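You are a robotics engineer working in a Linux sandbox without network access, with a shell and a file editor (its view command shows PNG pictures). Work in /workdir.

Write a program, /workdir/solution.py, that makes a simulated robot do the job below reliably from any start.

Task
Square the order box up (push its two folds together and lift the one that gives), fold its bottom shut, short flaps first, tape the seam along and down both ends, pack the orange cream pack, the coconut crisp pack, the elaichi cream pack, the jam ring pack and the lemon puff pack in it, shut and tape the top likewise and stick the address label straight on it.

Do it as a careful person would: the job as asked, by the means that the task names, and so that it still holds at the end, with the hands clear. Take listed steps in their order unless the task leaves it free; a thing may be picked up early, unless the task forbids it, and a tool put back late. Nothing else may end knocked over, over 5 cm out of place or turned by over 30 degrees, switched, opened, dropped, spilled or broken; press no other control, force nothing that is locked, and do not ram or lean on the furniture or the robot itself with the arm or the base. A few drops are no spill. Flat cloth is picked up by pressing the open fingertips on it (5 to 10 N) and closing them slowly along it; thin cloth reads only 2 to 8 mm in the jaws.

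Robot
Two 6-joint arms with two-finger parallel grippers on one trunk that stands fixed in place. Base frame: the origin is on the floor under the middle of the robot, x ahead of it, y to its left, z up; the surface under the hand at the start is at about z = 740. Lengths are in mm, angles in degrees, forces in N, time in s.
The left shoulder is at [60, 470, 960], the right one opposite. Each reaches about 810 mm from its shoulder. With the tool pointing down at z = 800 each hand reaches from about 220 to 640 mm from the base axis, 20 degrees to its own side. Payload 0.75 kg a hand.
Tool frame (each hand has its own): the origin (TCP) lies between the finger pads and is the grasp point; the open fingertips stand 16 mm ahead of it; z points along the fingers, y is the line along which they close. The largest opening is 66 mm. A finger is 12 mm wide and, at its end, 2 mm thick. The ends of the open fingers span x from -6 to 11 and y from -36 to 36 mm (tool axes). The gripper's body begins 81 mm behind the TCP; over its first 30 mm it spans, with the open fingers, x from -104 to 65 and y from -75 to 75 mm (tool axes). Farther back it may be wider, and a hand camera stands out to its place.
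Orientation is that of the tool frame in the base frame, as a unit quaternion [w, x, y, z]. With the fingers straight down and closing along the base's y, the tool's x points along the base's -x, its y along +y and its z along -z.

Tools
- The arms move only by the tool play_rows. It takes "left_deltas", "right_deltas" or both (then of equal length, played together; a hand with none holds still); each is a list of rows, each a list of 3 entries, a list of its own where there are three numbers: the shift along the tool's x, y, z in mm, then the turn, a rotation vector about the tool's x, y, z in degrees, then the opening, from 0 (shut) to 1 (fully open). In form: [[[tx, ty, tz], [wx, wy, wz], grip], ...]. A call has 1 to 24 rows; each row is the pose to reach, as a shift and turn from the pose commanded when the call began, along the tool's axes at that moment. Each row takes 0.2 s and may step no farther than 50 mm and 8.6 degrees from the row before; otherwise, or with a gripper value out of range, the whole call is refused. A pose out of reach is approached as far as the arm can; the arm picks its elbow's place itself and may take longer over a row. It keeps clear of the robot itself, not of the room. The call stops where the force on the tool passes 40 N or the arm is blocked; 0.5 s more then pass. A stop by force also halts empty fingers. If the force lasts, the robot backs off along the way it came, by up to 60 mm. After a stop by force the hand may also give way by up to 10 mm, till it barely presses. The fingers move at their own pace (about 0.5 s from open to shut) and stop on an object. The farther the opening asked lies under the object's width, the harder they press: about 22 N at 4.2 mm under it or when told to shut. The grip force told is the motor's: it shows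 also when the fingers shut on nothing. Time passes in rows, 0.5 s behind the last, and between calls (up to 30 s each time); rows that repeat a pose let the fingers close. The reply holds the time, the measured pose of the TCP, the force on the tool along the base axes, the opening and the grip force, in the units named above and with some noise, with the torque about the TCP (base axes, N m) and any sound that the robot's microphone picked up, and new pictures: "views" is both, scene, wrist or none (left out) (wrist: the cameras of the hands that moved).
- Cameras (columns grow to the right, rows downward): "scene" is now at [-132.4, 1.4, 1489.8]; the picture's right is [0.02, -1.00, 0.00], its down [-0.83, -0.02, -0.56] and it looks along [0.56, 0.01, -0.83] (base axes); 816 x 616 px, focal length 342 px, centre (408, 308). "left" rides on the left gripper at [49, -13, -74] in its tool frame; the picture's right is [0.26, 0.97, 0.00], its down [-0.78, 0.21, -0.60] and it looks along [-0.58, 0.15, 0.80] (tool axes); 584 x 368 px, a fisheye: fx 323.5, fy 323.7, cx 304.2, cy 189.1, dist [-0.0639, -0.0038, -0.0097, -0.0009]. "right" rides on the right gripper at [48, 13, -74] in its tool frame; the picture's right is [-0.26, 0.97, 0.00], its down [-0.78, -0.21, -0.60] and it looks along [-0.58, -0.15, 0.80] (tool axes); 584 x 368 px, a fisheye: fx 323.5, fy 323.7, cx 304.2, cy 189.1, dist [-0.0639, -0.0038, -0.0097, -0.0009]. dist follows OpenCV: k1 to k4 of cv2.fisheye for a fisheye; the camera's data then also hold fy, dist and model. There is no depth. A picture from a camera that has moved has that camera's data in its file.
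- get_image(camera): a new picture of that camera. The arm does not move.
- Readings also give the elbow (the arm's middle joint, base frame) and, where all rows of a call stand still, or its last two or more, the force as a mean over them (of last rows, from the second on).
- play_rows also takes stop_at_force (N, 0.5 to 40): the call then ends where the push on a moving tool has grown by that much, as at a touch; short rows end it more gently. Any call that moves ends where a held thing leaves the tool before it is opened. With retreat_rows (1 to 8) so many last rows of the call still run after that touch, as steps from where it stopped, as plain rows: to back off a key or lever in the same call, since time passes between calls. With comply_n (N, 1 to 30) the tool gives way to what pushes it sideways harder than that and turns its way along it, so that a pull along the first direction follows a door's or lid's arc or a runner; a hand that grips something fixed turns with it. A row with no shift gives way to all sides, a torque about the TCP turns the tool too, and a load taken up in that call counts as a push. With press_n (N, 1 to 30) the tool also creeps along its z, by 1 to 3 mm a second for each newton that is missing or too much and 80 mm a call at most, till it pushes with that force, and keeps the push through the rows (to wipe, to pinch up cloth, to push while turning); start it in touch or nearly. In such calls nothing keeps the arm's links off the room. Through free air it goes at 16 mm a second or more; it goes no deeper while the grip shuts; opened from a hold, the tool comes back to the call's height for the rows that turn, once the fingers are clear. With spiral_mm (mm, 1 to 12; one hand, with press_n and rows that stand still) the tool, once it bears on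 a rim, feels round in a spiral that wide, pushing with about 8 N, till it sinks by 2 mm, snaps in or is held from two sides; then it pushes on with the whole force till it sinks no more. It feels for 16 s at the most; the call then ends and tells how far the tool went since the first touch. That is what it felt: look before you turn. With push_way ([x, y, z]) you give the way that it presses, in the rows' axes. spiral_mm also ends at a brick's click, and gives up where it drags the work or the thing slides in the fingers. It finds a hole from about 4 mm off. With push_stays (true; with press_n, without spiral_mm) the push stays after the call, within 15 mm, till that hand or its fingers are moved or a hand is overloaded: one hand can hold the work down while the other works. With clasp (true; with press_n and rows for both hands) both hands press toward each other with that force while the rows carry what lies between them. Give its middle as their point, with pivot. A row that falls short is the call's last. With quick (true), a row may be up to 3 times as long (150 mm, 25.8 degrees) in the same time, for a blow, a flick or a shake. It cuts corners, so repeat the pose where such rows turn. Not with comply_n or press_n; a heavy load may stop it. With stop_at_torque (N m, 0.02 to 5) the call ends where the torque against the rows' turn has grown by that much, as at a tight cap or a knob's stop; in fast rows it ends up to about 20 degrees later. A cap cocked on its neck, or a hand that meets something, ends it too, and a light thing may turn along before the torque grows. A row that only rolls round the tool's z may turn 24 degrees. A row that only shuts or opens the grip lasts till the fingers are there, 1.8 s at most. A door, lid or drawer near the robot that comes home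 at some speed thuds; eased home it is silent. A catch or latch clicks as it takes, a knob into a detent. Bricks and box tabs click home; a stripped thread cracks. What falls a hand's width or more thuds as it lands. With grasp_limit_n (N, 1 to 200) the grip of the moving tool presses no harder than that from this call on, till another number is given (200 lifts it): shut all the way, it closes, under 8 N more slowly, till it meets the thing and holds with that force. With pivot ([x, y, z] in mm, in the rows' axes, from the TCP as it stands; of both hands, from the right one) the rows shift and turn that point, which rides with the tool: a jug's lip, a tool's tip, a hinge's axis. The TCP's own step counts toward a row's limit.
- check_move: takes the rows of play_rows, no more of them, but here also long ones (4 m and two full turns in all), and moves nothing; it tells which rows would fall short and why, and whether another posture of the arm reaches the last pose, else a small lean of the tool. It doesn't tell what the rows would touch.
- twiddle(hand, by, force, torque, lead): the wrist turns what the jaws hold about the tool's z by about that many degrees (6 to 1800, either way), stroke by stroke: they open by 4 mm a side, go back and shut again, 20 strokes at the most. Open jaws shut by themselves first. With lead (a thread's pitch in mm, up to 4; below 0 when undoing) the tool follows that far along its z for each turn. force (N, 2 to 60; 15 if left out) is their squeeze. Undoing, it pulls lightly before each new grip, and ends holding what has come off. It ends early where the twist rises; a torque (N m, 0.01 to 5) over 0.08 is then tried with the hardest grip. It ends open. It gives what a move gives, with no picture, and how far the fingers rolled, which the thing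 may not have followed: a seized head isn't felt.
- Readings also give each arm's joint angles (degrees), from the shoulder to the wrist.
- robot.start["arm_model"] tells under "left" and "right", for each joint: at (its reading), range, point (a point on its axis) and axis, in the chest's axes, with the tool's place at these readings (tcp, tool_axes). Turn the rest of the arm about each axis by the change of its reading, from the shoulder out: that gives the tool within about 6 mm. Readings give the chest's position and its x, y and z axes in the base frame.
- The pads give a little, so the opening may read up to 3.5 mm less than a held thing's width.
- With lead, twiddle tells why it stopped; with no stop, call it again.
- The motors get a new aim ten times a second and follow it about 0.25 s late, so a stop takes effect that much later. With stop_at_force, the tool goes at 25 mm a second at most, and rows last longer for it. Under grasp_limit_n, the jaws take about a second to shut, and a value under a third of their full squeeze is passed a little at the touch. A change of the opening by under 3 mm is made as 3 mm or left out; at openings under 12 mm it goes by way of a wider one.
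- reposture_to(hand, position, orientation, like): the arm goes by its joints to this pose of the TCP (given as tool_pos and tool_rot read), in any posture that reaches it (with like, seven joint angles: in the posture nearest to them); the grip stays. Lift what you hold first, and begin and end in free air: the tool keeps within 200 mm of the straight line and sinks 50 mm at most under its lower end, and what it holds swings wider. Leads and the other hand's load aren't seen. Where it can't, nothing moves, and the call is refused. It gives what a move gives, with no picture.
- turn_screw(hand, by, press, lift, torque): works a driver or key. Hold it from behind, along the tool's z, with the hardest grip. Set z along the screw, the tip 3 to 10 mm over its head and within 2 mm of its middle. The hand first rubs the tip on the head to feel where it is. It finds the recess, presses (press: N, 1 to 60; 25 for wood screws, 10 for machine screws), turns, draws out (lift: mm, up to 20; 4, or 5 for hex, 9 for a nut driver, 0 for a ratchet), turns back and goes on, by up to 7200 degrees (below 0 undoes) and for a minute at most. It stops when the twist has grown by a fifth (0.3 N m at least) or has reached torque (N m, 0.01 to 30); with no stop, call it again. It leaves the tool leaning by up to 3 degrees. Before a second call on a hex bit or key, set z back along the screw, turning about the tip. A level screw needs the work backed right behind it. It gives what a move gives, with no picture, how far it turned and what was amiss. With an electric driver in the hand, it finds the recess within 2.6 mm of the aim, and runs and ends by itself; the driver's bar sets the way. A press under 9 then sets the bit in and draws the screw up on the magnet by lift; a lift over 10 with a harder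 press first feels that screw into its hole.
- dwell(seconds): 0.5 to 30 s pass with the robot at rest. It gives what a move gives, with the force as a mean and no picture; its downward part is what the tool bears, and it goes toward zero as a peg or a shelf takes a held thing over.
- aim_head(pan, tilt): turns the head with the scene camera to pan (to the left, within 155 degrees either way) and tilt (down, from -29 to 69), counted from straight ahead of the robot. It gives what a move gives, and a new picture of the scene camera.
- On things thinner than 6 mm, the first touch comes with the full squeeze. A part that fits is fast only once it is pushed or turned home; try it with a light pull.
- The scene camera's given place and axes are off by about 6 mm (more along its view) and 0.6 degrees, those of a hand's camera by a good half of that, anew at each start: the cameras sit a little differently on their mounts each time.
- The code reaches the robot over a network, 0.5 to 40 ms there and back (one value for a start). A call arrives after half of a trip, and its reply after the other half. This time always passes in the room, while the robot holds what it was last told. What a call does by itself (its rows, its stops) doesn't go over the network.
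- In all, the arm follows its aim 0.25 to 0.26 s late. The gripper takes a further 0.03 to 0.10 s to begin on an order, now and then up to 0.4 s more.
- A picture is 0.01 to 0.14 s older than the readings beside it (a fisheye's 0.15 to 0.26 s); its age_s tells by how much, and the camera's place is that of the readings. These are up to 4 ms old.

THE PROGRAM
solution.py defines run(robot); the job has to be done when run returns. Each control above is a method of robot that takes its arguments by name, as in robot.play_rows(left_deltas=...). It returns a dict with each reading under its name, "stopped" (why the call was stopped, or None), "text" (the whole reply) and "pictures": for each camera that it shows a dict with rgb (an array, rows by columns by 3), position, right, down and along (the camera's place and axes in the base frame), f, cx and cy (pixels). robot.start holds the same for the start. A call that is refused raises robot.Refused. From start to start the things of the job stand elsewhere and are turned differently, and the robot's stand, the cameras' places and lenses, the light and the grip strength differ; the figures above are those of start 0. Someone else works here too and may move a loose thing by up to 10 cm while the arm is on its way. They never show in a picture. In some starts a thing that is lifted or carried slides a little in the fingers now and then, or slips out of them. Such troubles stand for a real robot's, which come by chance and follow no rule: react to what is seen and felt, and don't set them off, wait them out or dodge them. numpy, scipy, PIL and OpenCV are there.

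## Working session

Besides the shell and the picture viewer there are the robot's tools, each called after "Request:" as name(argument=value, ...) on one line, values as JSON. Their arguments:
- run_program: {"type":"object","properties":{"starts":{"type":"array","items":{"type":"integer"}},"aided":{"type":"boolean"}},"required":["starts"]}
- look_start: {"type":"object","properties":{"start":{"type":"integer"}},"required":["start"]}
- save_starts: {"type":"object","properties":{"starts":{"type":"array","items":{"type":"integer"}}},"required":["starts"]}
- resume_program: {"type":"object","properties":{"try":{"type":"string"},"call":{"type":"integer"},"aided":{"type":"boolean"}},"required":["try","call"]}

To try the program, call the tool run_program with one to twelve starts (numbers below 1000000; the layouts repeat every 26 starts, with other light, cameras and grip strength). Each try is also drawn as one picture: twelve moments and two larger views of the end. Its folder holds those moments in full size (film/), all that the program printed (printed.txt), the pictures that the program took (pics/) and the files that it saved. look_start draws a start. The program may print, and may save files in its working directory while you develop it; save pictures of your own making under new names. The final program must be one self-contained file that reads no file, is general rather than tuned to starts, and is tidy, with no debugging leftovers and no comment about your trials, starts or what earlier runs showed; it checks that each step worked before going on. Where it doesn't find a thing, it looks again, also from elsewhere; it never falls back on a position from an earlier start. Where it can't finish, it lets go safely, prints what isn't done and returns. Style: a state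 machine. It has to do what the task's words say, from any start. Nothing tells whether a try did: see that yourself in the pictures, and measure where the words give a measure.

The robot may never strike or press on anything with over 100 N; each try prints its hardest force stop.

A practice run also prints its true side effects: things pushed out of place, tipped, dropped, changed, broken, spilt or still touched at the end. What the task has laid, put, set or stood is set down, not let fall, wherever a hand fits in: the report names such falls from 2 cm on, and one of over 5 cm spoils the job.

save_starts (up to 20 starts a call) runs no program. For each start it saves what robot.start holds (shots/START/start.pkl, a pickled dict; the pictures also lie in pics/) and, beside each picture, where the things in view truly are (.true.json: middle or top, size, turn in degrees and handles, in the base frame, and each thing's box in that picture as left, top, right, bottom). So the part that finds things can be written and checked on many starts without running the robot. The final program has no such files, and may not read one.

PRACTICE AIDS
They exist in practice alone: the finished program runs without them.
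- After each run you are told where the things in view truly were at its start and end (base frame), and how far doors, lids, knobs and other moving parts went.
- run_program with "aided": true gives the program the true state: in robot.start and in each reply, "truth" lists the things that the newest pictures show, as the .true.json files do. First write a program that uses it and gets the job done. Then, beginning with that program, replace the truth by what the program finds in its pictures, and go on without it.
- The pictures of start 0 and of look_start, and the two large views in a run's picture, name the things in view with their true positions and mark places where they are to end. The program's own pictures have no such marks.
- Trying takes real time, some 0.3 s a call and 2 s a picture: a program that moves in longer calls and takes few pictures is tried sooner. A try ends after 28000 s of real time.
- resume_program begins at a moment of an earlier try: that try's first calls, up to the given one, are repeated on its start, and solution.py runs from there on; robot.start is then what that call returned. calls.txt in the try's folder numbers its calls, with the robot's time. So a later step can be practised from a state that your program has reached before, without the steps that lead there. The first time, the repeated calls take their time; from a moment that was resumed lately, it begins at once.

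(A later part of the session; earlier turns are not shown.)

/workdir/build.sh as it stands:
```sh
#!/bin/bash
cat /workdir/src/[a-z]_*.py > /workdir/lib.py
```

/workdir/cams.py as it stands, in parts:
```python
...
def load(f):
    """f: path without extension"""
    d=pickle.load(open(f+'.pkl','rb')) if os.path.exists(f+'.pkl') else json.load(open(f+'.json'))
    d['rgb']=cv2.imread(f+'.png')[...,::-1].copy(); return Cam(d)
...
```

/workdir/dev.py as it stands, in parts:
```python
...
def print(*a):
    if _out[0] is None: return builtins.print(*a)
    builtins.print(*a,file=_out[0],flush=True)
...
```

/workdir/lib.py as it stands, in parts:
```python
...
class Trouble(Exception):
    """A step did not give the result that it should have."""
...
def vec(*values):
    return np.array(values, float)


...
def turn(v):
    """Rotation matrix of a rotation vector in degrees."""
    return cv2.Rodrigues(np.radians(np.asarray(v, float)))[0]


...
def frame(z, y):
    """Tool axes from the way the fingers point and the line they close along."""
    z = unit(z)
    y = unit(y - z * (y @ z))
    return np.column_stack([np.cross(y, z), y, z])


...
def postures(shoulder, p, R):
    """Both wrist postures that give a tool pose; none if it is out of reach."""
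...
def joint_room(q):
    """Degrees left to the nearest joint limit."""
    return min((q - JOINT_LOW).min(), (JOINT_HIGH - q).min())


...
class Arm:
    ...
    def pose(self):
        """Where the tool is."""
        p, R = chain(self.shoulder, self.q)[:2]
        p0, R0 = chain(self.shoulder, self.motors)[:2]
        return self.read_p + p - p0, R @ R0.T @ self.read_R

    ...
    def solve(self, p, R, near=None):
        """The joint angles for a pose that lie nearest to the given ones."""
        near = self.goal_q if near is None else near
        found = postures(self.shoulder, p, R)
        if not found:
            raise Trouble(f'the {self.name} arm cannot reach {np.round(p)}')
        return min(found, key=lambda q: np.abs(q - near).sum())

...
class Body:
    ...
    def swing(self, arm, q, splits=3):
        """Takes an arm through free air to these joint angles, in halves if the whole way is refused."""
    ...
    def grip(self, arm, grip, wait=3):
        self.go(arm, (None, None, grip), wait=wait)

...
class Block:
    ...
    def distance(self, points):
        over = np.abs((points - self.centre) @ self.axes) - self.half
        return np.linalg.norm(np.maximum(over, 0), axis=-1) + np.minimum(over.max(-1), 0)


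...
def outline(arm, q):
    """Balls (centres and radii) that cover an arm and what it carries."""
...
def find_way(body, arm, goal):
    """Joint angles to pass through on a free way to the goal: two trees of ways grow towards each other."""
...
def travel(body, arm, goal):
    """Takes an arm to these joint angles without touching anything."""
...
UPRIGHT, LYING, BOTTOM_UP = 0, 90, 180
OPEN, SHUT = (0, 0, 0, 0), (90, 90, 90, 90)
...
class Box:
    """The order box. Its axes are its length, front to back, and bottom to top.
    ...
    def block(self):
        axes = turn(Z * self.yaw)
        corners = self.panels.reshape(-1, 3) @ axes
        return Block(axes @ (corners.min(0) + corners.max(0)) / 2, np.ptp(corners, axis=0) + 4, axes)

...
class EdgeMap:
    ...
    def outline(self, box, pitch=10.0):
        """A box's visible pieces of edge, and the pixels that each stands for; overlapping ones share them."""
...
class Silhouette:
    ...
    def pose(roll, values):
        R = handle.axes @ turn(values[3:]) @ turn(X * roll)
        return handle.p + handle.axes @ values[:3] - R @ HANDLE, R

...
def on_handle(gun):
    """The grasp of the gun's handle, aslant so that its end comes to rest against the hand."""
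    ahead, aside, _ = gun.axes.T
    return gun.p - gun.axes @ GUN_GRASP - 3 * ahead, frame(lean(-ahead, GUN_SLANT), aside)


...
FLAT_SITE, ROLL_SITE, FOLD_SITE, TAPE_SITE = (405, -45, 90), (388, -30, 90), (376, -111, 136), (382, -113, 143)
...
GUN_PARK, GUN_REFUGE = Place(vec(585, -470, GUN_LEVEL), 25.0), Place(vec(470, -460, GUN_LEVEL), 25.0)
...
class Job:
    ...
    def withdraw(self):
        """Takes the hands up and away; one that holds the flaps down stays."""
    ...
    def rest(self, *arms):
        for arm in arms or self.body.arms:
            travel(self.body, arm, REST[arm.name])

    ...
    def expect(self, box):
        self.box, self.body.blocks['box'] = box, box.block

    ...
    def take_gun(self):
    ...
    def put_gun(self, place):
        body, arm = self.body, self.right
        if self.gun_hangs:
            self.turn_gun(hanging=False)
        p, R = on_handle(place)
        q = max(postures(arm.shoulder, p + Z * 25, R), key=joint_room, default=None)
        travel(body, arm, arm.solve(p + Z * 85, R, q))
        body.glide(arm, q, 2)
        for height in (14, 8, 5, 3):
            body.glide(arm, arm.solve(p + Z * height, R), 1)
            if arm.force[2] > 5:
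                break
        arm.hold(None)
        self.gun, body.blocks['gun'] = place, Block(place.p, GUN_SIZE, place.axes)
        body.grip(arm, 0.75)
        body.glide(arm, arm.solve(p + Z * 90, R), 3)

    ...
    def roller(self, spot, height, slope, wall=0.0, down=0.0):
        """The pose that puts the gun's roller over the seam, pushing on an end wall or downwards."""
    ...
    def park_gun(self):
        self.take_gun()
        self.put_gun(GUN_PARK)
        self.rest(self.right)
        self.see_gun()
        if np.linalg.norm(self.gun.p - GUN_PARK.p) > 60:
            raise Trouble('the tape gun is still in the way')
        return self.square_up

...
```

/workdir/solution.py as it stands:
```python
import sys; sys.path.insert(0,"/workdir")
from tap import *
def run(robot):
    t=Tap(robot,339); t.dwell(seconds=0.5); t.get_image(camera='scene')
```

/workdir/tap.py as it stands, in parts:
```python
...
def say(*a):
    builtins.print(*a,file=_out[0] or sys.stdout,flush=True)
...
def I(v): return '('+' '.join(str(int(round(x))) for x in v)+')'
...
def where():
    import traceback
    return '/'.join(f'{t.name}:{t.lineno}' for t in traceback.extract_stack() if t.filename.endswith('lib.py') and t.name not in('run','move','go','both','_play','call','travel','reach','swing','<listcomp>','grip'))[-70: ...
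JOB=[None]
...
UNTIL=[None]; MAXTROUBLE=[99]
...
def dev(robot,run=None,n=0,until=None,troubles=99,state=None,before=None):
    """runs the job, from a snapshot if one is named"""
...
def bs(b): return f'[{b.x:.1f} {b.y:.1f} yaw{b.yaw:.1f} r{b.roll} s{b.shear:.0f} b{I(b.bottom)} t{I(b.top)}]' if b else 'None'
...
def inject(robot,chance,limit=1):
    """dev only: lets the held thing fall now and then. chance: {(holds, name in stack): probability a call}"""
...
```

```bash
cd /workdir; cat > tmp/gg.py <<'E'
import sys; sys.path.insert(0,'/workdir')
from tap import *
import glob,json,types
seen=set()
for d in sorted(glob.glob('runs/0[678]*_start*'))[::-1]:
    S=int(d.split('start')[1])
    if S in seen or not os.path.exists(d+'/snap/73.pkl'): continue
    seen.add(S); job,_=pickle.load(open(d+'/snap/73.pkl','rb')); gun=job.gun
    arm=job.right; arm.grip=.75; p,R=on_handle(gun); q=max(postures(arm.shoulder,p,R),key=joint_room)
    P,r=outline(arm,q); print(S,I(gun.p),round(gun.yaw),bs(job.box)[:24],round(joint_room(q)),round((job.box.block.distance(P)-r).min()))
E
python tmp/gg.py
```

```text
9 (477 -270 768) -9 [465.7 105.8 yaw94.2 r90 42 24
8 (470 -319 768) -8 [452.0 103.2 yaw94.1 r90 45 62
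6 (419 -267 768) -24 [422.0 195.4 yaw91.8 r90 43 73
5 (431 -272 768) 6 [423.3 104.4 yaw90.5 r90 41 48
2 (454 -340 768) -1 [463.8 103.0 yaw98.2 r90 38 78
0 (484 -329 768) -7 [474.1 92.8 yaw83.3 r90  45 72
4 (478 -261 768) -17 [451.0 138.8 yaw88.0 r90 40 43
19 (435 -229 768) 24 [415.8 166.7 yaw82.6 r90 44 88
1 (429 -326 768) -9 [423.3 102.7 yaw95.7 r90 38 62
28 (454 -341 768) -2 [463.6 102.4 yaw98.2 r90 39 78
7 (440 -251 768) -10 [410.6 128.9 yaw80.2 r90 43 35
3 (475 -261 768) 5 [461.9 113.6 yaw90.5 r90 44 46
```

```bash
cd /workdir; cat > tmp/droptest.py <<'E'
import sys; sys.path.insert(0,"/workdir")
from tap import *
import tap
def run(robot):
    job=dev(robot,until='square_up'); UNTIL[0]=None
    rnd,left=inject(robot,{('gun','turn_gun'):0.0},99)
    job.expect(Box(*TAPE_SITE,BOTTOM_UP,bottom=SHUT)); body=job.body; arm=job.right
    drops=0
    for k in range(12):
        say('== cycle',k,body.robot.n)
        try:
            job.take_gun()
            if drops==4: job.put_gun(GUN_PARK); job.rest(arm); break
            drops+=1; job.gun_hangs=True
            st=[(vec(530, -450, 925), turn(Z * yaw) @ frame(-Z, Y)) for yaw in (GUN_PARK.yaw, job.box.yaw - 270)]
            for p,R in st: travel(body,arm,arm.solve(p,R,vec(0,0,90,0,90,0)))
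            q=arm.solve(*job.roller(-165,50,-15)[:2],vec(0,0,90,0,90,0)); q=find_way(body,arm,q)[0]; f=rnd.uniform(.3,1); start=arm.goal_q
            for part in (f/2,f): body.swing(arm,start+(q-start)*part)
            body.grip(arm,.5); body.grip(arm,0); say('  !! DROP',body.robot.n,f'{f:.2f}',I(arm.pose[0])); raise Trouble('dropped')
        except Trouble as e:
            import traceback
            say('  !!',body.robot.n,e,'/'.join(f'{t.name}:{t.lineno}' for t in traceback.extract_tb(e.__traceback__) if t.filename.endswith('lib.py'))); job.withdraw()
        except Exception:
            import traceback; say(traceback.format_exc()[-1200:]); break
    say('END',body.robot.n)
E
./build.sh; cp tmp/droptest.py solution.py
```

```text
(no output)
```

Request:
run_program(starts=[1,6,8,9], aided=true)

```text
start 1: the program ran to its end; ended at 476 s after 400 calls; force stops 0; side effects: none; picture: runs/089_start1/film.png
truly, at the start (base frame, mm): order box middle [421.0, 104.0, 742.0], turned -84.0 degrees; orange cream pack middle [313.0, 355.0, 766.0], turned -84.0 degrees; order box inside top [374.0, 99.0, 833.0], turned -84.0 degrees; coconut crisp pack middle [376.0, 367.0, 766.0], turned -87.0 degrees; elaichi cream pack middle [440.0, 367.0, 766.0], turned -83.0 degrees; jam ring pack middle [503.0, 379.0, 766.0], turned -86.0 degrees; lemon puff pack middle [568.0, 379.0, 766.0], turned -84.0 degrees; address label middle [637.0, -190.0, 815.0], turned -90.0 degrees; order box back bottom flap middle [340.0, -85.0, 752.0], turned to 0.0 degrees (shut 90.0, open 0.0); order box back wall middle [438.0, -75.0, 752.0], turned to 178.0 degrees (shut 90.0, open 0.0); order box front bottom flap middle [322.0, 94.0, 742.0], turned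 to 0.0 degrees (shut 90.0, open 0.0); order box left bottom flap middle [322.0, 135.0, 749.0], turned to 0.0 degrees (shut 90.0, open 0.0); order box left wall middle [417.0, 144.0, 749.0], turned to 2.0 degrees (shut 90.0, open 0.0); order tray middle [440.0, 370.0, 746.0], turned -85.0 degrees; order box back top flap middle [537.0, -65.0, 752.0], turned to 0.0 degrees (shut 90.0, open 0.0); order box front top flap middle [519.0, 114.0, 742.0], turned to 0.0 degrees (shut 90.0, open 0.0)
truly, at the end (base frame, mm): order box middle [417.0, 115.0, 742.0], turned -85.0 degrees; orange cream pack middle [313.0, 355.0, 766.0], turned -84.0 degrees; order box inside top [371.0, 111.0, 833.0], turned -85.0 degrees; coconut crisp pack middle [376.0, 367.0, 766.0], turned -87.0 degrees; elaichi cream pack middle [440.0, 367.0, 766.0], turned -83.0 degrees; jam ring pack middle [503.0, 379.0, 766.0], turned -86.0 degrees; lemon puff pack middle [568.0, 379.0, 766.0], turned -84.0 degrees; address label middle [637.0, -190.0, 815.0], turned -90.0 degrees; order tray middle [440.0, 370.0, 746.0], turned -85.0 degrees
truly, parts that move: order box back bottom flap turns from 90 (shut) to 0 (open) degrees: 0 at the start, 0 to 0 on the way, 0 at the end; order box back wall turns from 90 (shut) to 0 (open) degrees: 178 at the start, 178 to 178 on the way, 178 at the end; order box front bottom flap turns from 90 (shut) to 0 (open) degrees: 0 at the start, 0 to 0 on the way, 0 at the end; order box left bottom flap turns from 90 (shut) to 0 (open) degrees: 0 at the start, 0 to 0 on the way, 0 at the end; order box left wall turns from 90 (shut) to 0 (open) degrees: 2 at the start, 2 to 2 on the way, 2 at the end; order box back top flap turns from 90 (shut) to 0 (open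) degrees: 0 at the start, 0 to 0 on the way, 0 at the end; order box front top flap turns from 90 (shut) to 0 (open) degrees: 0 at the start, 0 to 0 on the way, 0 at the end; order box left top flap turns from 90 (shut) to 0 (open) degrees: 0 at the start, 0 to 0 on the way, 0 at the end

start 6: the program ran to its end; ended at 336 s after 324 calls; force stops 0; side effects: none; picture: runs/089_start6/film.png
truly, at the start (base frame, mm): order box middle [422.0, 193.0, 742.0], turned -88.0 degrees; orange cream pack middle [325.0, 427.0, 766.0], turned -84.0 degrees; order box inside top [375.0, 192.0, 833.0], turned -88.0 degrees; coconut crisp pack middle [388.0, 439.0, 766.0], turned -87.0 degrees; elaichi cream pack middle [452.0, 438.0, 766.0], turned -83.0 degrees; jam ring pack middle [515.0, 450.0, 766.0], turned -86.0 degrees; lemon puff pack middle [580.0, 450.0, 766.0], turned -84.0 degrees; address label middle [637.0, -140.0, 815.0], turned -90.0 degrees; order box back bottom flap middle [328.0, 10.0, 752.0], turned to 0.0 degrees (shut 90.0, open 0.0); order box back wall middle [427.0, 13.0, 752.0], turned to 178.0 degrees (shut 90.0, open 0.0); order box front bottom flap middle [323.0, 190.0, 742.0], turned to 0.0 degrees (shut 90.0, open 0.0); order box left bottom flap middle [326.0, 231.0, 749.0], turned to 0.0 degrees (shut 90.0, open 0.0); order box left wall middle [421.0, 233.0, 749.0], turned to 2.0 degrees (shut 90.0, open 0.0); order box back top flap middle [526.0, 16.0, 752.0], turned to 0.0 degrees (shut 90.0, open 0.0); order tray middle [452.0, 441.0, 746.0], turned -85.0 degrees; order box left top flap middle [516.0, 236.0, 749.0], turned to 0.0 degrees (shut 90.0, open 0.0)
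truly, at the end (base frame, mm): order box middle [422.0, 193.0, 742.0], turned -88.0 degrees; orange cream pack middle [325.0, 427.0, 766.0], turned -84.0 degrees; order box inside top [375.0, 192.0, 833.0], turned -88.0 degrees; coconut crisp pack middle [388.0, 439.0, 766.0], turned -87.0 degrees; elaichi cream pack middle [452.0, 438.0, 766.0], turned -83.0 degrees; jam ring pack middle [515.0, 450.0, 766.0], turned -86.0 degrees; lemon puff pack middle [580.0, 450.0, 766.0], turned -84.0 degrees; address label middle [637.0, -140.0, 815.0], turned -90.0 degrees; order tray middle [452.0, 441.0, 746.0], turned -85.0 degrees
truly, parts that move: order box back bottom flap turns from 90 (shut) to 0 (open) degrees: 0 at the start, 0 to 0 on the way, 0 at the end; order box back wall turns from 90 (shut) to 0 (open) degrees: 178 at the start, 178 to 178 on the way, 178 at the end; order box front bottom flap turns from 90 (shut) to 0 (open) degrees: 0 at the start, 0 to 0 on the way, 0 at the end; order box left bottom flap turns from 90 (shut) to 0 (open) degrees: 0 at the start, 0 to 0 on the way, 0 at the end; order box left wall turns from 90 (shut) to 0 (open) degrees: 2 at the start, 2 to 2 on the way, 2 at the end; order box back top flap turns from 90 (shut) to 0 (open) degrees: 0 at the start, 0 to 0 on the way, 0 at the end; order box left top flap turns from 90 (shut) to 0 (open) degrees: 0 at the start, 0 to 0 on the way, 0 at the end; order box front top flap turns from 90 (shut) to 0 (open) degrees: 0 at the start, 0 to 0 on the way, 0 at the end

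start 8: the program ran to its end; ended at 328 s after 306 calls; force stops 0; side effects: none; picture: runs/089_start8/film.png
truly, at the start (base frame, mm): order box middle [454.0, 101.0, 742.0], turned -86.0 degrees; orange cream pack middle [377.0, 357.0, 766.0], turned -81.0 degrees; order box inside top [407.0, 98.0, 833.0], turned -86.0 degrees; coconut crisp pack middle [440.0, 371.0, 766.0], turned -84.0 degrees; elaichi cream pack middle [504.0, 374.0, 766.0], turned -80.0 degrees; jam ring pack middle [567.0, 388.0, 766.0], turned -83.0 degrees; lemon puff pack middle [631.0, 391.0, 766.0], turned -81.0 degrees; address label middle [680.0, -188.0, 815.0], turned -90.0 degrees; order box front bottom flap middle [356.0, 94.0, 742.0], turned to 0.0 degrees (shut 90.0, open 0.0); order box left bottom flap middle [357.0, 134.0, 749.0], turned to 0.0 degrees (shut 90.0, open 0.0); order box back bottom flap middle [367.0, -85.0, 752.0], turned to 0.0 degrees (shut 90.0, open 0.0); order box left wall middle [452.0, 141.0, 749.0], turned to 2.0 degrees (shut 90.0, open 0.0); order box back wall middle [466.0, -79.0, 752.0], turned to 178.0 degrees (shut 90.0, open 0.0); order tray middle [504.0, 377.0, 746.0], turned -82.0 degrees; order box front top flap middle [553.0, 107.0, 742.0], turned to 0.0 degrees (shut 90.0, open 0.0); order box left top flap middle [546.0, 147.0, 749.0], turned to 0.0 degrees (shut 90.0, open 0.0)
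truly, at the end (base frame, mm): order box middle [417.0, 185.0, 774.0], turned -93.0 degrees; orange cream pack middle [377.0, 357.0, 766.0], turned -81.0 degrees; order box inside top [370.0, 176.0, 866.0], turned -93.0 degrees; coconut crisp pack middle [440.0, 371.0, 766.0], turned -84.0 degrees; elaichi cream pack middle [504.0, 374.0, 766.0], turned -80.0 degrees; jam ring pack middle [567.0, 388.0, 766.0], turned -83.0 degrees; lemon puff pack middle [631.0, 391.0, 766.0], turned -81.0 degrees; address label middle [680.0, -188.0, 815.0], turned -90.0 degrees; order box left bottom flap middle [325.0, 229.0, 786.0], turned to 1.0 degrees (shut 90.0, open 0.0)
truly, parts that move: order box front bottom flap turns from 90 (shut) to 0 (open) degrees: 0 at the start, 0 to 0 on the way, 0 at the end; order box left bottom flap turns from 90 (shut) to 0 (open) degrees: 0 at the start, 0 to 1 on the way, 1 at the end; order box back bottom flap turns from 90 (shut) to 0 (open) degrees: 0 at the start, 0 to 0 on the way, 0 at the end; order box left wall turns from 90 (shut) to 0 (open) degrees: 2 at the start, 2 to 2 on the way, 2 at the end; order box back wall turns from 90 (shut) to 0 (open) degrees: 178 at the start, 178 to 178 on the way, 178 at the end; order box front top flap turns from 90 (shut) to 0 (open) degrees: 0 at the start, 0 to 0 on the way, 0 at the end; order box left top flap turns from 90 (shut) to 0 (open) degrees: 0 at the start, 0 to 0 on the way, 0 at the end; order box back top flap turns from 90 (shut) to 0 (open) degrees: 0 at the start, 0 to 0 on the way, 0 at the end

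start 9: the program ran to its end; ended at 233 s after 244 calls; force stops 1, the hardest at 40 N; side effects: none; picture: runs/089_start9/film.png
truly, at the start (base frame, mm): orange cream pack middle [348.0, 369.0, 766.0], turned -89.0 degrees; order box inside top [416.0, 103.0, 833.0], turned -86.0 degrees; coconut crisp pack middle [412.0, 376.0, 766.0], turned -92.0 degrees; elaichi cream pack middle [476.0, 370.0, 766.0], turned -88.0 degrees; jam ring pack middle [540.0, 376.0, 766.0], turned -91.0 degrees; lemon puff pack middle [604.0, 370.0, 766.0], turned -89.0 degrees; address label middle [698.0, -192.0, 815.0], turned -89.0 degrees; order box back bottom flap middle [377.0, -80.0, 752.0], turned to 0.0 degrees (shut 90.0, open 0.0); order box front bottom flap middle [364.0, 100.0, 742.0], turned to 0.0 degrees (shut 90.0, open 0.0); order box back wall middle [475.0, -73.0, 752.0], turned to 178.0 degrees (shut 90.0, open 0.0); order box left bottom flap middle [365.0, 140.0, 749.0], turned to 0.0 degrees (shut 90.0, open 0.0); order box left wall middle [460.0, 147.0, 749.0], turned to 2.0 degrees (shut 90.0, open 0.0); order box back top flap middle [574.0, -66.0, 752.0], turned to 0.0 degrees (shut 90.0, open 0.0); order box front top flap middle [561.0, 113.0, 742.0], turned to 0.0 degrees (shut 90.0, open 0.0); order box left top flap middle [555.0, 153.0, 749.0], turned to 0.0 degrees (shut 90.0, open 0.0); red tape gun middle [469.0, -269.0, 769.0], turned -9.0 degrees
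truly, at the end (base frame, mm): order box middle [462.0, 107.0, 742.0], turned -86.0 degrees; orange cream pack middle [348.0, 369.0, 766.0], turned -89.0 degrees; order box inside top [415.0, 103.0, 833.0], turned -86.0 degrees; coconut crisp pack middle [412.0, 376.0, 766.0], turned -92.0 degrees; elaichi cream pack middle [476.0, 370.0, 766.0], turned -88.0 degrees; jam ring pack middle [540.0, 376.0, 766.0], turned -91.0 degrees; lemon puff pack middle [604.0, 370.0, 766.0], turned -89.0 degrees; address label middle [698.0, -192.0, 815.0], turned -89.0 degrees; order tray middle [476.0, 373.0, 746.0], turned -90.0 degrees
truly, parts that move: order box back bottom flap turns from 90 (shut) to 0 (open) degrees: 0 at the start, 0 to 0 on the way, 0 at the end; order box front bottom flap turns from 90 (shut) to 0 (open) degrees: 0 at the start, 0 to 0 on the way, 0 at the end; order box back wall turns from 90 (shut) to 0 (open) degrees: 178 at the start, 178 to 178 on the way, 178 at the end; order box left bottom flap turns from 90 (shut) to 0 (open) degrees: 0 at the start, 0 to 0 on the way, 0 at the end; order box left wall turns from 90 (shut) to 0 (open) degrees: 2 at the start, 2 to 2 on the way, 2 at the end; order box back top flap turns from 90 (shut) to 0 (open) degrees: 0 at the start, 0 to 0.4 on the way, 0.4 at the end; order box front top flap turns from 90 (shut) to 0 (open) degrees: 0 at the start, 0 to 0 on the way, 0 at the end; order box left top flap turns from 90 (shut) to 0 (open) degrees: 0 at the start, 0 to 0 on the way, 0 at the end
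```

```bash
cd /workdir; for s in 1 6 8 9; do echo "--- $s"; sed -n '/HALT/,$p' runs/089_start$s/out.txt | grep -v "fit tape\|== cycle" | cut -c1-170; done
```

```text
--- 1
HALT 111
END 113 t=117 real=82
    115 find_gun (584 -467 768) 23 T?
  !! DROP 140 0.90 (587 -267 1152)
  !! 140 dropped 
    147 find_gun None T?
    160 both sides the tape gun (707 -704 727) 0 T(629 -482 767) yaw161.0 tilt176
    160 fallen gun: rough (707 -704 727) 0 fit (766 -726 728) h (695 -696 783) tilt 126 T(629 -482 767) h(712 -529 761) yaw150 tilt176
  !! 161 the tape gun is out of reach take_gun:1512/fetch_gun:1567
    170 find_gun None T?
    183 both sides the tape gun (712 -532 778) 162 T(629 -482 767) yaw161.0 tilt176
    183 fallen gun: rough (712 -532 778) 162 fit (676 -492 657) h (715 -529 734) tilt 101 T(629 -482 767) h(712 -529 761) yaw150 tilt176
  !! 184 the tape gun is out of reach take_gun:1512/fetch_gun:1567
    193 find_gun None T?
    206 both sides the tape gun (712 -532 778) 162 T(629 -482 767) yaw161.0 tilt176
    206 fallen gun: rough (712 -532 778) 162 fit (677 -493 656) h (715 -529 734) tilt 101 T(629 -482 767) h(712 -529 761) yaw150 tilt176
  !! 207 the tape gun is out of reach take_gun:1512/fetch_gun:1567
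    216 find_gun None T?
    229 both sides the tape gun (712 -532 778) 162 T(629 -482 767) yaw161.0 tilt176
    229 fallen gun: rough (712 -532 778) 162 fit (679 -493 654) h (717 -529 733) tilt 101 T(629 -482 767) h(712 -529 761) yaw150 tilt176
  !! 230 the tape gun is out of reach take_gun:1512/fetch_gun:1567
    239 find_gun None T?
    252 both sides the tape gun (712 -532 778) 162 T(629 -482 767) yaw161.0 tilt176
    252 fallen gun: rough (712 -532 778) 162 fit (678 -492 651) h (716 -528 730) tilt 100 T(629 -482 767) h(712 -529 761) yaw150 tilt176
  !! 253 the tape gun is out of reach take_gun:1512/fetch_gun:1567
    262 find_gun None T?
    275 both sides the tape gun (714 -534 771) 162 T(629 -482 767) yaw161.0 tilt176
    275 fallen gun: rough (714 -534 771) 162 fit (644 -433 709) h (697 -507 734) tilt 75 T(629 -482 767) h(712 -529 761) yaw150 tilt176
  !! 276 the tape gun is out of reach take_gun:1512/fetch_gun:1567
    285 find_gun None T?
    298 both sides the tape gun (712 -532 778) 162 T(629 -482 767) yaw161.0 tilt176
    298 fallen gun: rough (712 -532 778) 162 fit (676 -493 656) h (715 -529 734) tilt 101 T(629 -482 767) h(712 -529 761) yaw150 tilt176
  !! 299 the tape gun is out of reach take_gun:1512/fetch_gun:1567
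    308 find_gun None T?
    321 both sides the tape gun (712 -532 778) 162 T(629 -482 767) yaw161.0 tilt176
    321 fallen gun: rough (712 -532 778) 162 fit (680 -494 657) h (717 -530 736) tilt 101 T(629 -482 767) h(712 -529 761) yaw150 tilt176
  !! 322 the tape gun is out of reach take_gun:1512/fetch_gun:1567
    331 find_gun None T?
    344 both sides the tape gun (712 -532 778) 162 T(629 -482 767) yaw161.0 tilt176
    344 fallen gun: rough (712 -532 778) 162 fit (677 -492 651) h (715 -528 730) tilt 101 T(629 -482 767) h(712 -529 761) yaw150 tilt176
  !! 345 the tape gun is out of reach take_gun:1512/fetch_gun:1567
    354 find_gun None T?
    367 both sides the tape gun (712 -532 778) 162 T(629 -482 767) yaw161.0 tilt176
    367 fallen gun: rough (712 -532 778) 162 fit (678 -492 654) h (717 -529 732) tilt 101 T(629 -482 767) h(712 -529 761) yaw150 tilt176
  !! 368 the tape gun is out of reach take_gun:1512/fetch_gun:1567
    377 find_gun None T?
    390 both sides the tape gun (712 -532 778) 162 T(629 -482 767) yaw161.0 tilt176
    390 fallen gun: rough (712 -532 778) 162 fit (678 -493 658) h (717 -530 736) tilt 101 T(629 -482 767) h(712 -529 761) yaw150 tilt176
  !! 391 the tape gun is out of reach take_gun:1512/fetch_gun:1567
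END 398
--- 6
HALT 109
END 111 t=114 real=78
    113 find_gun (580 -468 768) 23 T?
  !! DROP 136 0.91 (587 -266 1159)
  !! 136 dropped 
    143 find_gun None T?
  !! 152 the tape gun is not to be seen from above take_gun:1512/fetch_gun:1551/see_from_both_sides:1400
    159 find_gun None T?
  !! 168 the tape gun is not to be seen from above take_gun:1512/fetch_gun:1551/see_from_both_sides:1400
    175 find_gun None T?
  !! 184 the tape gun is not to be seen from above take_gun:1512/fetch_gun:1551/see_from_both_sides:1400
    191 find_gun None T?
  !! 200 the tape gun is not to be seen from above take_gun:1512/fetch_gun:1551/see_from_both_sides:1400
    207 find_gun None T?
    216 both sides the tape gun (597 -714 698) 162 T?
    216 fallen gun: rough (597 -714 698) 162 fit (485 -694 661) h (568 -715 702) tilt 68 T?
  !! 217 the tape gun is out of reach take_gun:1512/fetch_gun:1567
    224 find_gun None T?
    233 both sides the tape gun (631 -746 640) 168 T?
    233 fallen gun: rough (631 -746 640) 168 fit (504 -719 621) h (580 -741 673) tilt 70 T?
  !! 234 the tape gun is out of reach take_gun:1512/fetch_gun:1567
    241 find_gun None T?
    250 both sides the tape gun (624 -740 652) 168 T?
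    250 fallen gun: rough (624 -740 652) 168 fit (490 -700 646) h (564 -717 704) tilt 69 T?
  !! 251 the tape gun is out of reach take_gun:1512/fetch_gun:1567
    258 find_gun None T?
    267 both sides the tape gun (630 -742 646) 162 T?
    267 fallen gun: rough (630 -742 646) 162 fit (492 -701 646) h (568 -726 698) tilt 71 T?
  !! 268 the tape gun is out of reach take_gun:1512/fetch_gun:1567
    275 find_gun None T?
    284 both sides the tape gun (629 -745 643) 168 T?
    284 fallen gun: rough (629 -745 643) 168 fit (500 -712 630) h (576 -736 681) tilt 71 T?
  !! 285 the tape gun is out of reach take_gun:1512/fetch_gun:1567
    292 find_gun None T?
    301 both sides the tape gun (623 -741 656) 162 T?
    301 fallen gun: rough (623 -741 656) 162 fit (495 -707 638) h (572 -729 688) tilt 68 T?
  !! 302 the tape gun is out of reach take_gun:1512/fetch_gun:1567
    309 find_gun None T?
    318 both sides the tape gun (637 -745 638) 162 T?
    318 fallen gun: rough (637 -745 638) 162 fit (491 -702 649) h (569 -727 696) tilt 71 T?
  !! 319 the tape gun is out of reach take_gun:1512/fetch_gun:1567
END 324
--- 8
HALT 109
END 111 t=116 real=81
    113 find_gun (585 -469 768) 23 T?
  !! DROP 136 0.99 (584 -254 1182)
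  !! 136 dropped 
    143 find_gun (746 -374 768) 151 T?
  !! 150 the right arm cannot look at [ 842. -408.  778.] take_gun:1512/fetch_gun:1551/see_from_both_sides:1397/peek:680
    158 find_gun (745 -374 768) 152 T?
  !! 165 the right arm cannot look at [ 842. -408.  778.] take_gun:1512/fetch_gun:1551/see_from_both_sides:1397/peek:680
    173 find_gun (746 -374 768) 151 T?
  !! 180 the right arm cannot look at [ 839. -411.  778.] take_gun:1512/fetch_gun:1551/see_from_both_sides:1397/peek:680
    188 find_gun (745 -374 768) 152 T?
  !! 195 the right arm cannot look at [ 839. -411.  778.] take_gun:1512/fetch_gun:1551/see_from_both_sides:1397/peek:680
    203 find_gun (746 -374 768) 151 T?
  !! 210 the right arm cannot look at [ 839. -411.  778.] take_gun:1512/fetch_gun:1551/see_from_both_sides:1397/peek:680
    218 find_gun (746 -374 768) 151 T?
  !! 225 the right arm cannot look at [ 839. -411.  778.] take_gun:1512/fetch_gun:1551/see_from_both_sides:1397/peek:680
    233 find_gun (745 -374 768) 152 T?
  !! 240 the right arm cannot look at [ 839. -411.  778.] take_gun:1512/fetch_gun:1551/see_from_both_sides:1397/peek:680
    248 find_gun (746 -374 768) 151 T?
  !! 255 the right arm cannot look at [ 839. -411.  778.] take_gun:1512/fetch_gun:1551/see_from_both_sides:1397/peek:680
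    263 find_gun (746 -374 768) 152 T?
  !! 270 the right arm cannot look at [ 839. -411.  778.] take_gun:1512/fetch_gun:1551/see_from_both_sides:1397/peek:680
    278 find_gun (745 -374 768) 152 T?
  !! 285 the right arm cannot look at [ 839. -411.  778.] take_gun:1512/fetch_gun:1551/see_from_both_sides:1397/peek:680
    293 find_gun (746 -374 768) 151 T?
  !! 300 the right arm cannot look at [ 842. -408.  778.] take_gun:1512/fetch_gun:1551/see_from_both_sides:1397/peek:680
END 306
--- 9
HALT 109
END 111 t=112 real=78
    113 find_gun (583 -467 768) 24 T?
  !! 126 stopped in row 1 (right hand): the force on the tool passed its limit at 40 N (the readings are from after the stop); the commanded pose is now the measured one 
    134 find_gun (584 -463 768) 22 T?
  !! DROP 159 0.87 (588 -272 1146)
  !! 159 dropped 
    166 find_gun (708 -309 768) 166 T?
  !! 168 the right arm cannot look at [ 806. -312.  778.] take_gun:1512/fetch_gun:1551/see_from_both_sides:1397/peek:680
    174 find_gun (708 -309 768) 166 T?
  !! 176 the right arm cannot look at [ 809. -312.  778.] take_gun:1512/fetch_gun:1551/see_from_both_sides:1397/peek:680
    182 find_gun (708 -309 768) 166 T?
  !! 184 the right arm cannot look at [ 806. -315.  778.] take_gun:1512/fetch_gun:1551/see_from_both_sides:1397/peek:680
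    190 find_gun (708 -309 768) 166 T?
  !! 192 the right arm cannot look at [ 806. -312.  778.] take_gun:1512/fetch_gun:1551/see_from_both_sides:1397/peek:680
    198 find_gun (708 -309 768) 166 T?
  !! 200 the right arm cannot look at [ 809. -312.  778.] take_gun:1512/fetch_gun:1551/see_from_both_sides:1397/peek:680
    206 find_gun (708 -310 768) 166 T?
  !! 208 the right arm cannot look at [ 809. -312.  778.] take_gun:1512/fetch_gun:1551/see_from_both_sides:1397/peek:680
    214 find_gun (708 -309 768) 166 T?
  !! 216 the right arm cannot look at [ 809. -312.  778.] take_gun:1512/fetch_gun:1551/see_from_both_sides:1397/peek:680
    222 find_gun (708 -309 768) 166 T?
  !! 224 the right arm cannot look at [ 809. -312.  778.] take_gun:1512/fetch_gun:1551/see_from_both_sides:1397/peek:680
    230 find_gun (708 -309 768) 166 T?
  !! 232 the right arm cannot look at [ 806. -315.  778.] take_gun:1512/fetch_gun:1551/see_from_both_sides:1397/peek:680
    238 find_gun (708 -309 768) 166 T?
  !! 240 the right arm cannot look at [ 806. -315.  778.] take_gun:1512/fetch_gun:1551/see_from_both_sides:1397/peek:680
END 244
```

```bash
cd /workdir && ls && wc -l src/*.py
```

```text
__pycache__
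build.sh
c.sh
cams.py
dev.py
dry.py
dry2.py
drystub.py
ed.py
gunfit.py
gunlog.py
inhand.py
last
last.sh
lib.py
mk.sh
o.sh
pics
recal.py
runs
sfm.py
shots
show.sh
solution.py
src
src_087
start0
steps.py
tap.py
tap_old.py
tmp
tools_m.py
   162 src/a_geom.py
   236 src/b_arms.py
   138 src/c_calib.py
   146 src/d_paths.py
   194 src/e_box.py
   220 src/f_things.py
   162 src/g_poses.py
   929 src/h_job.py
  2187 total
```

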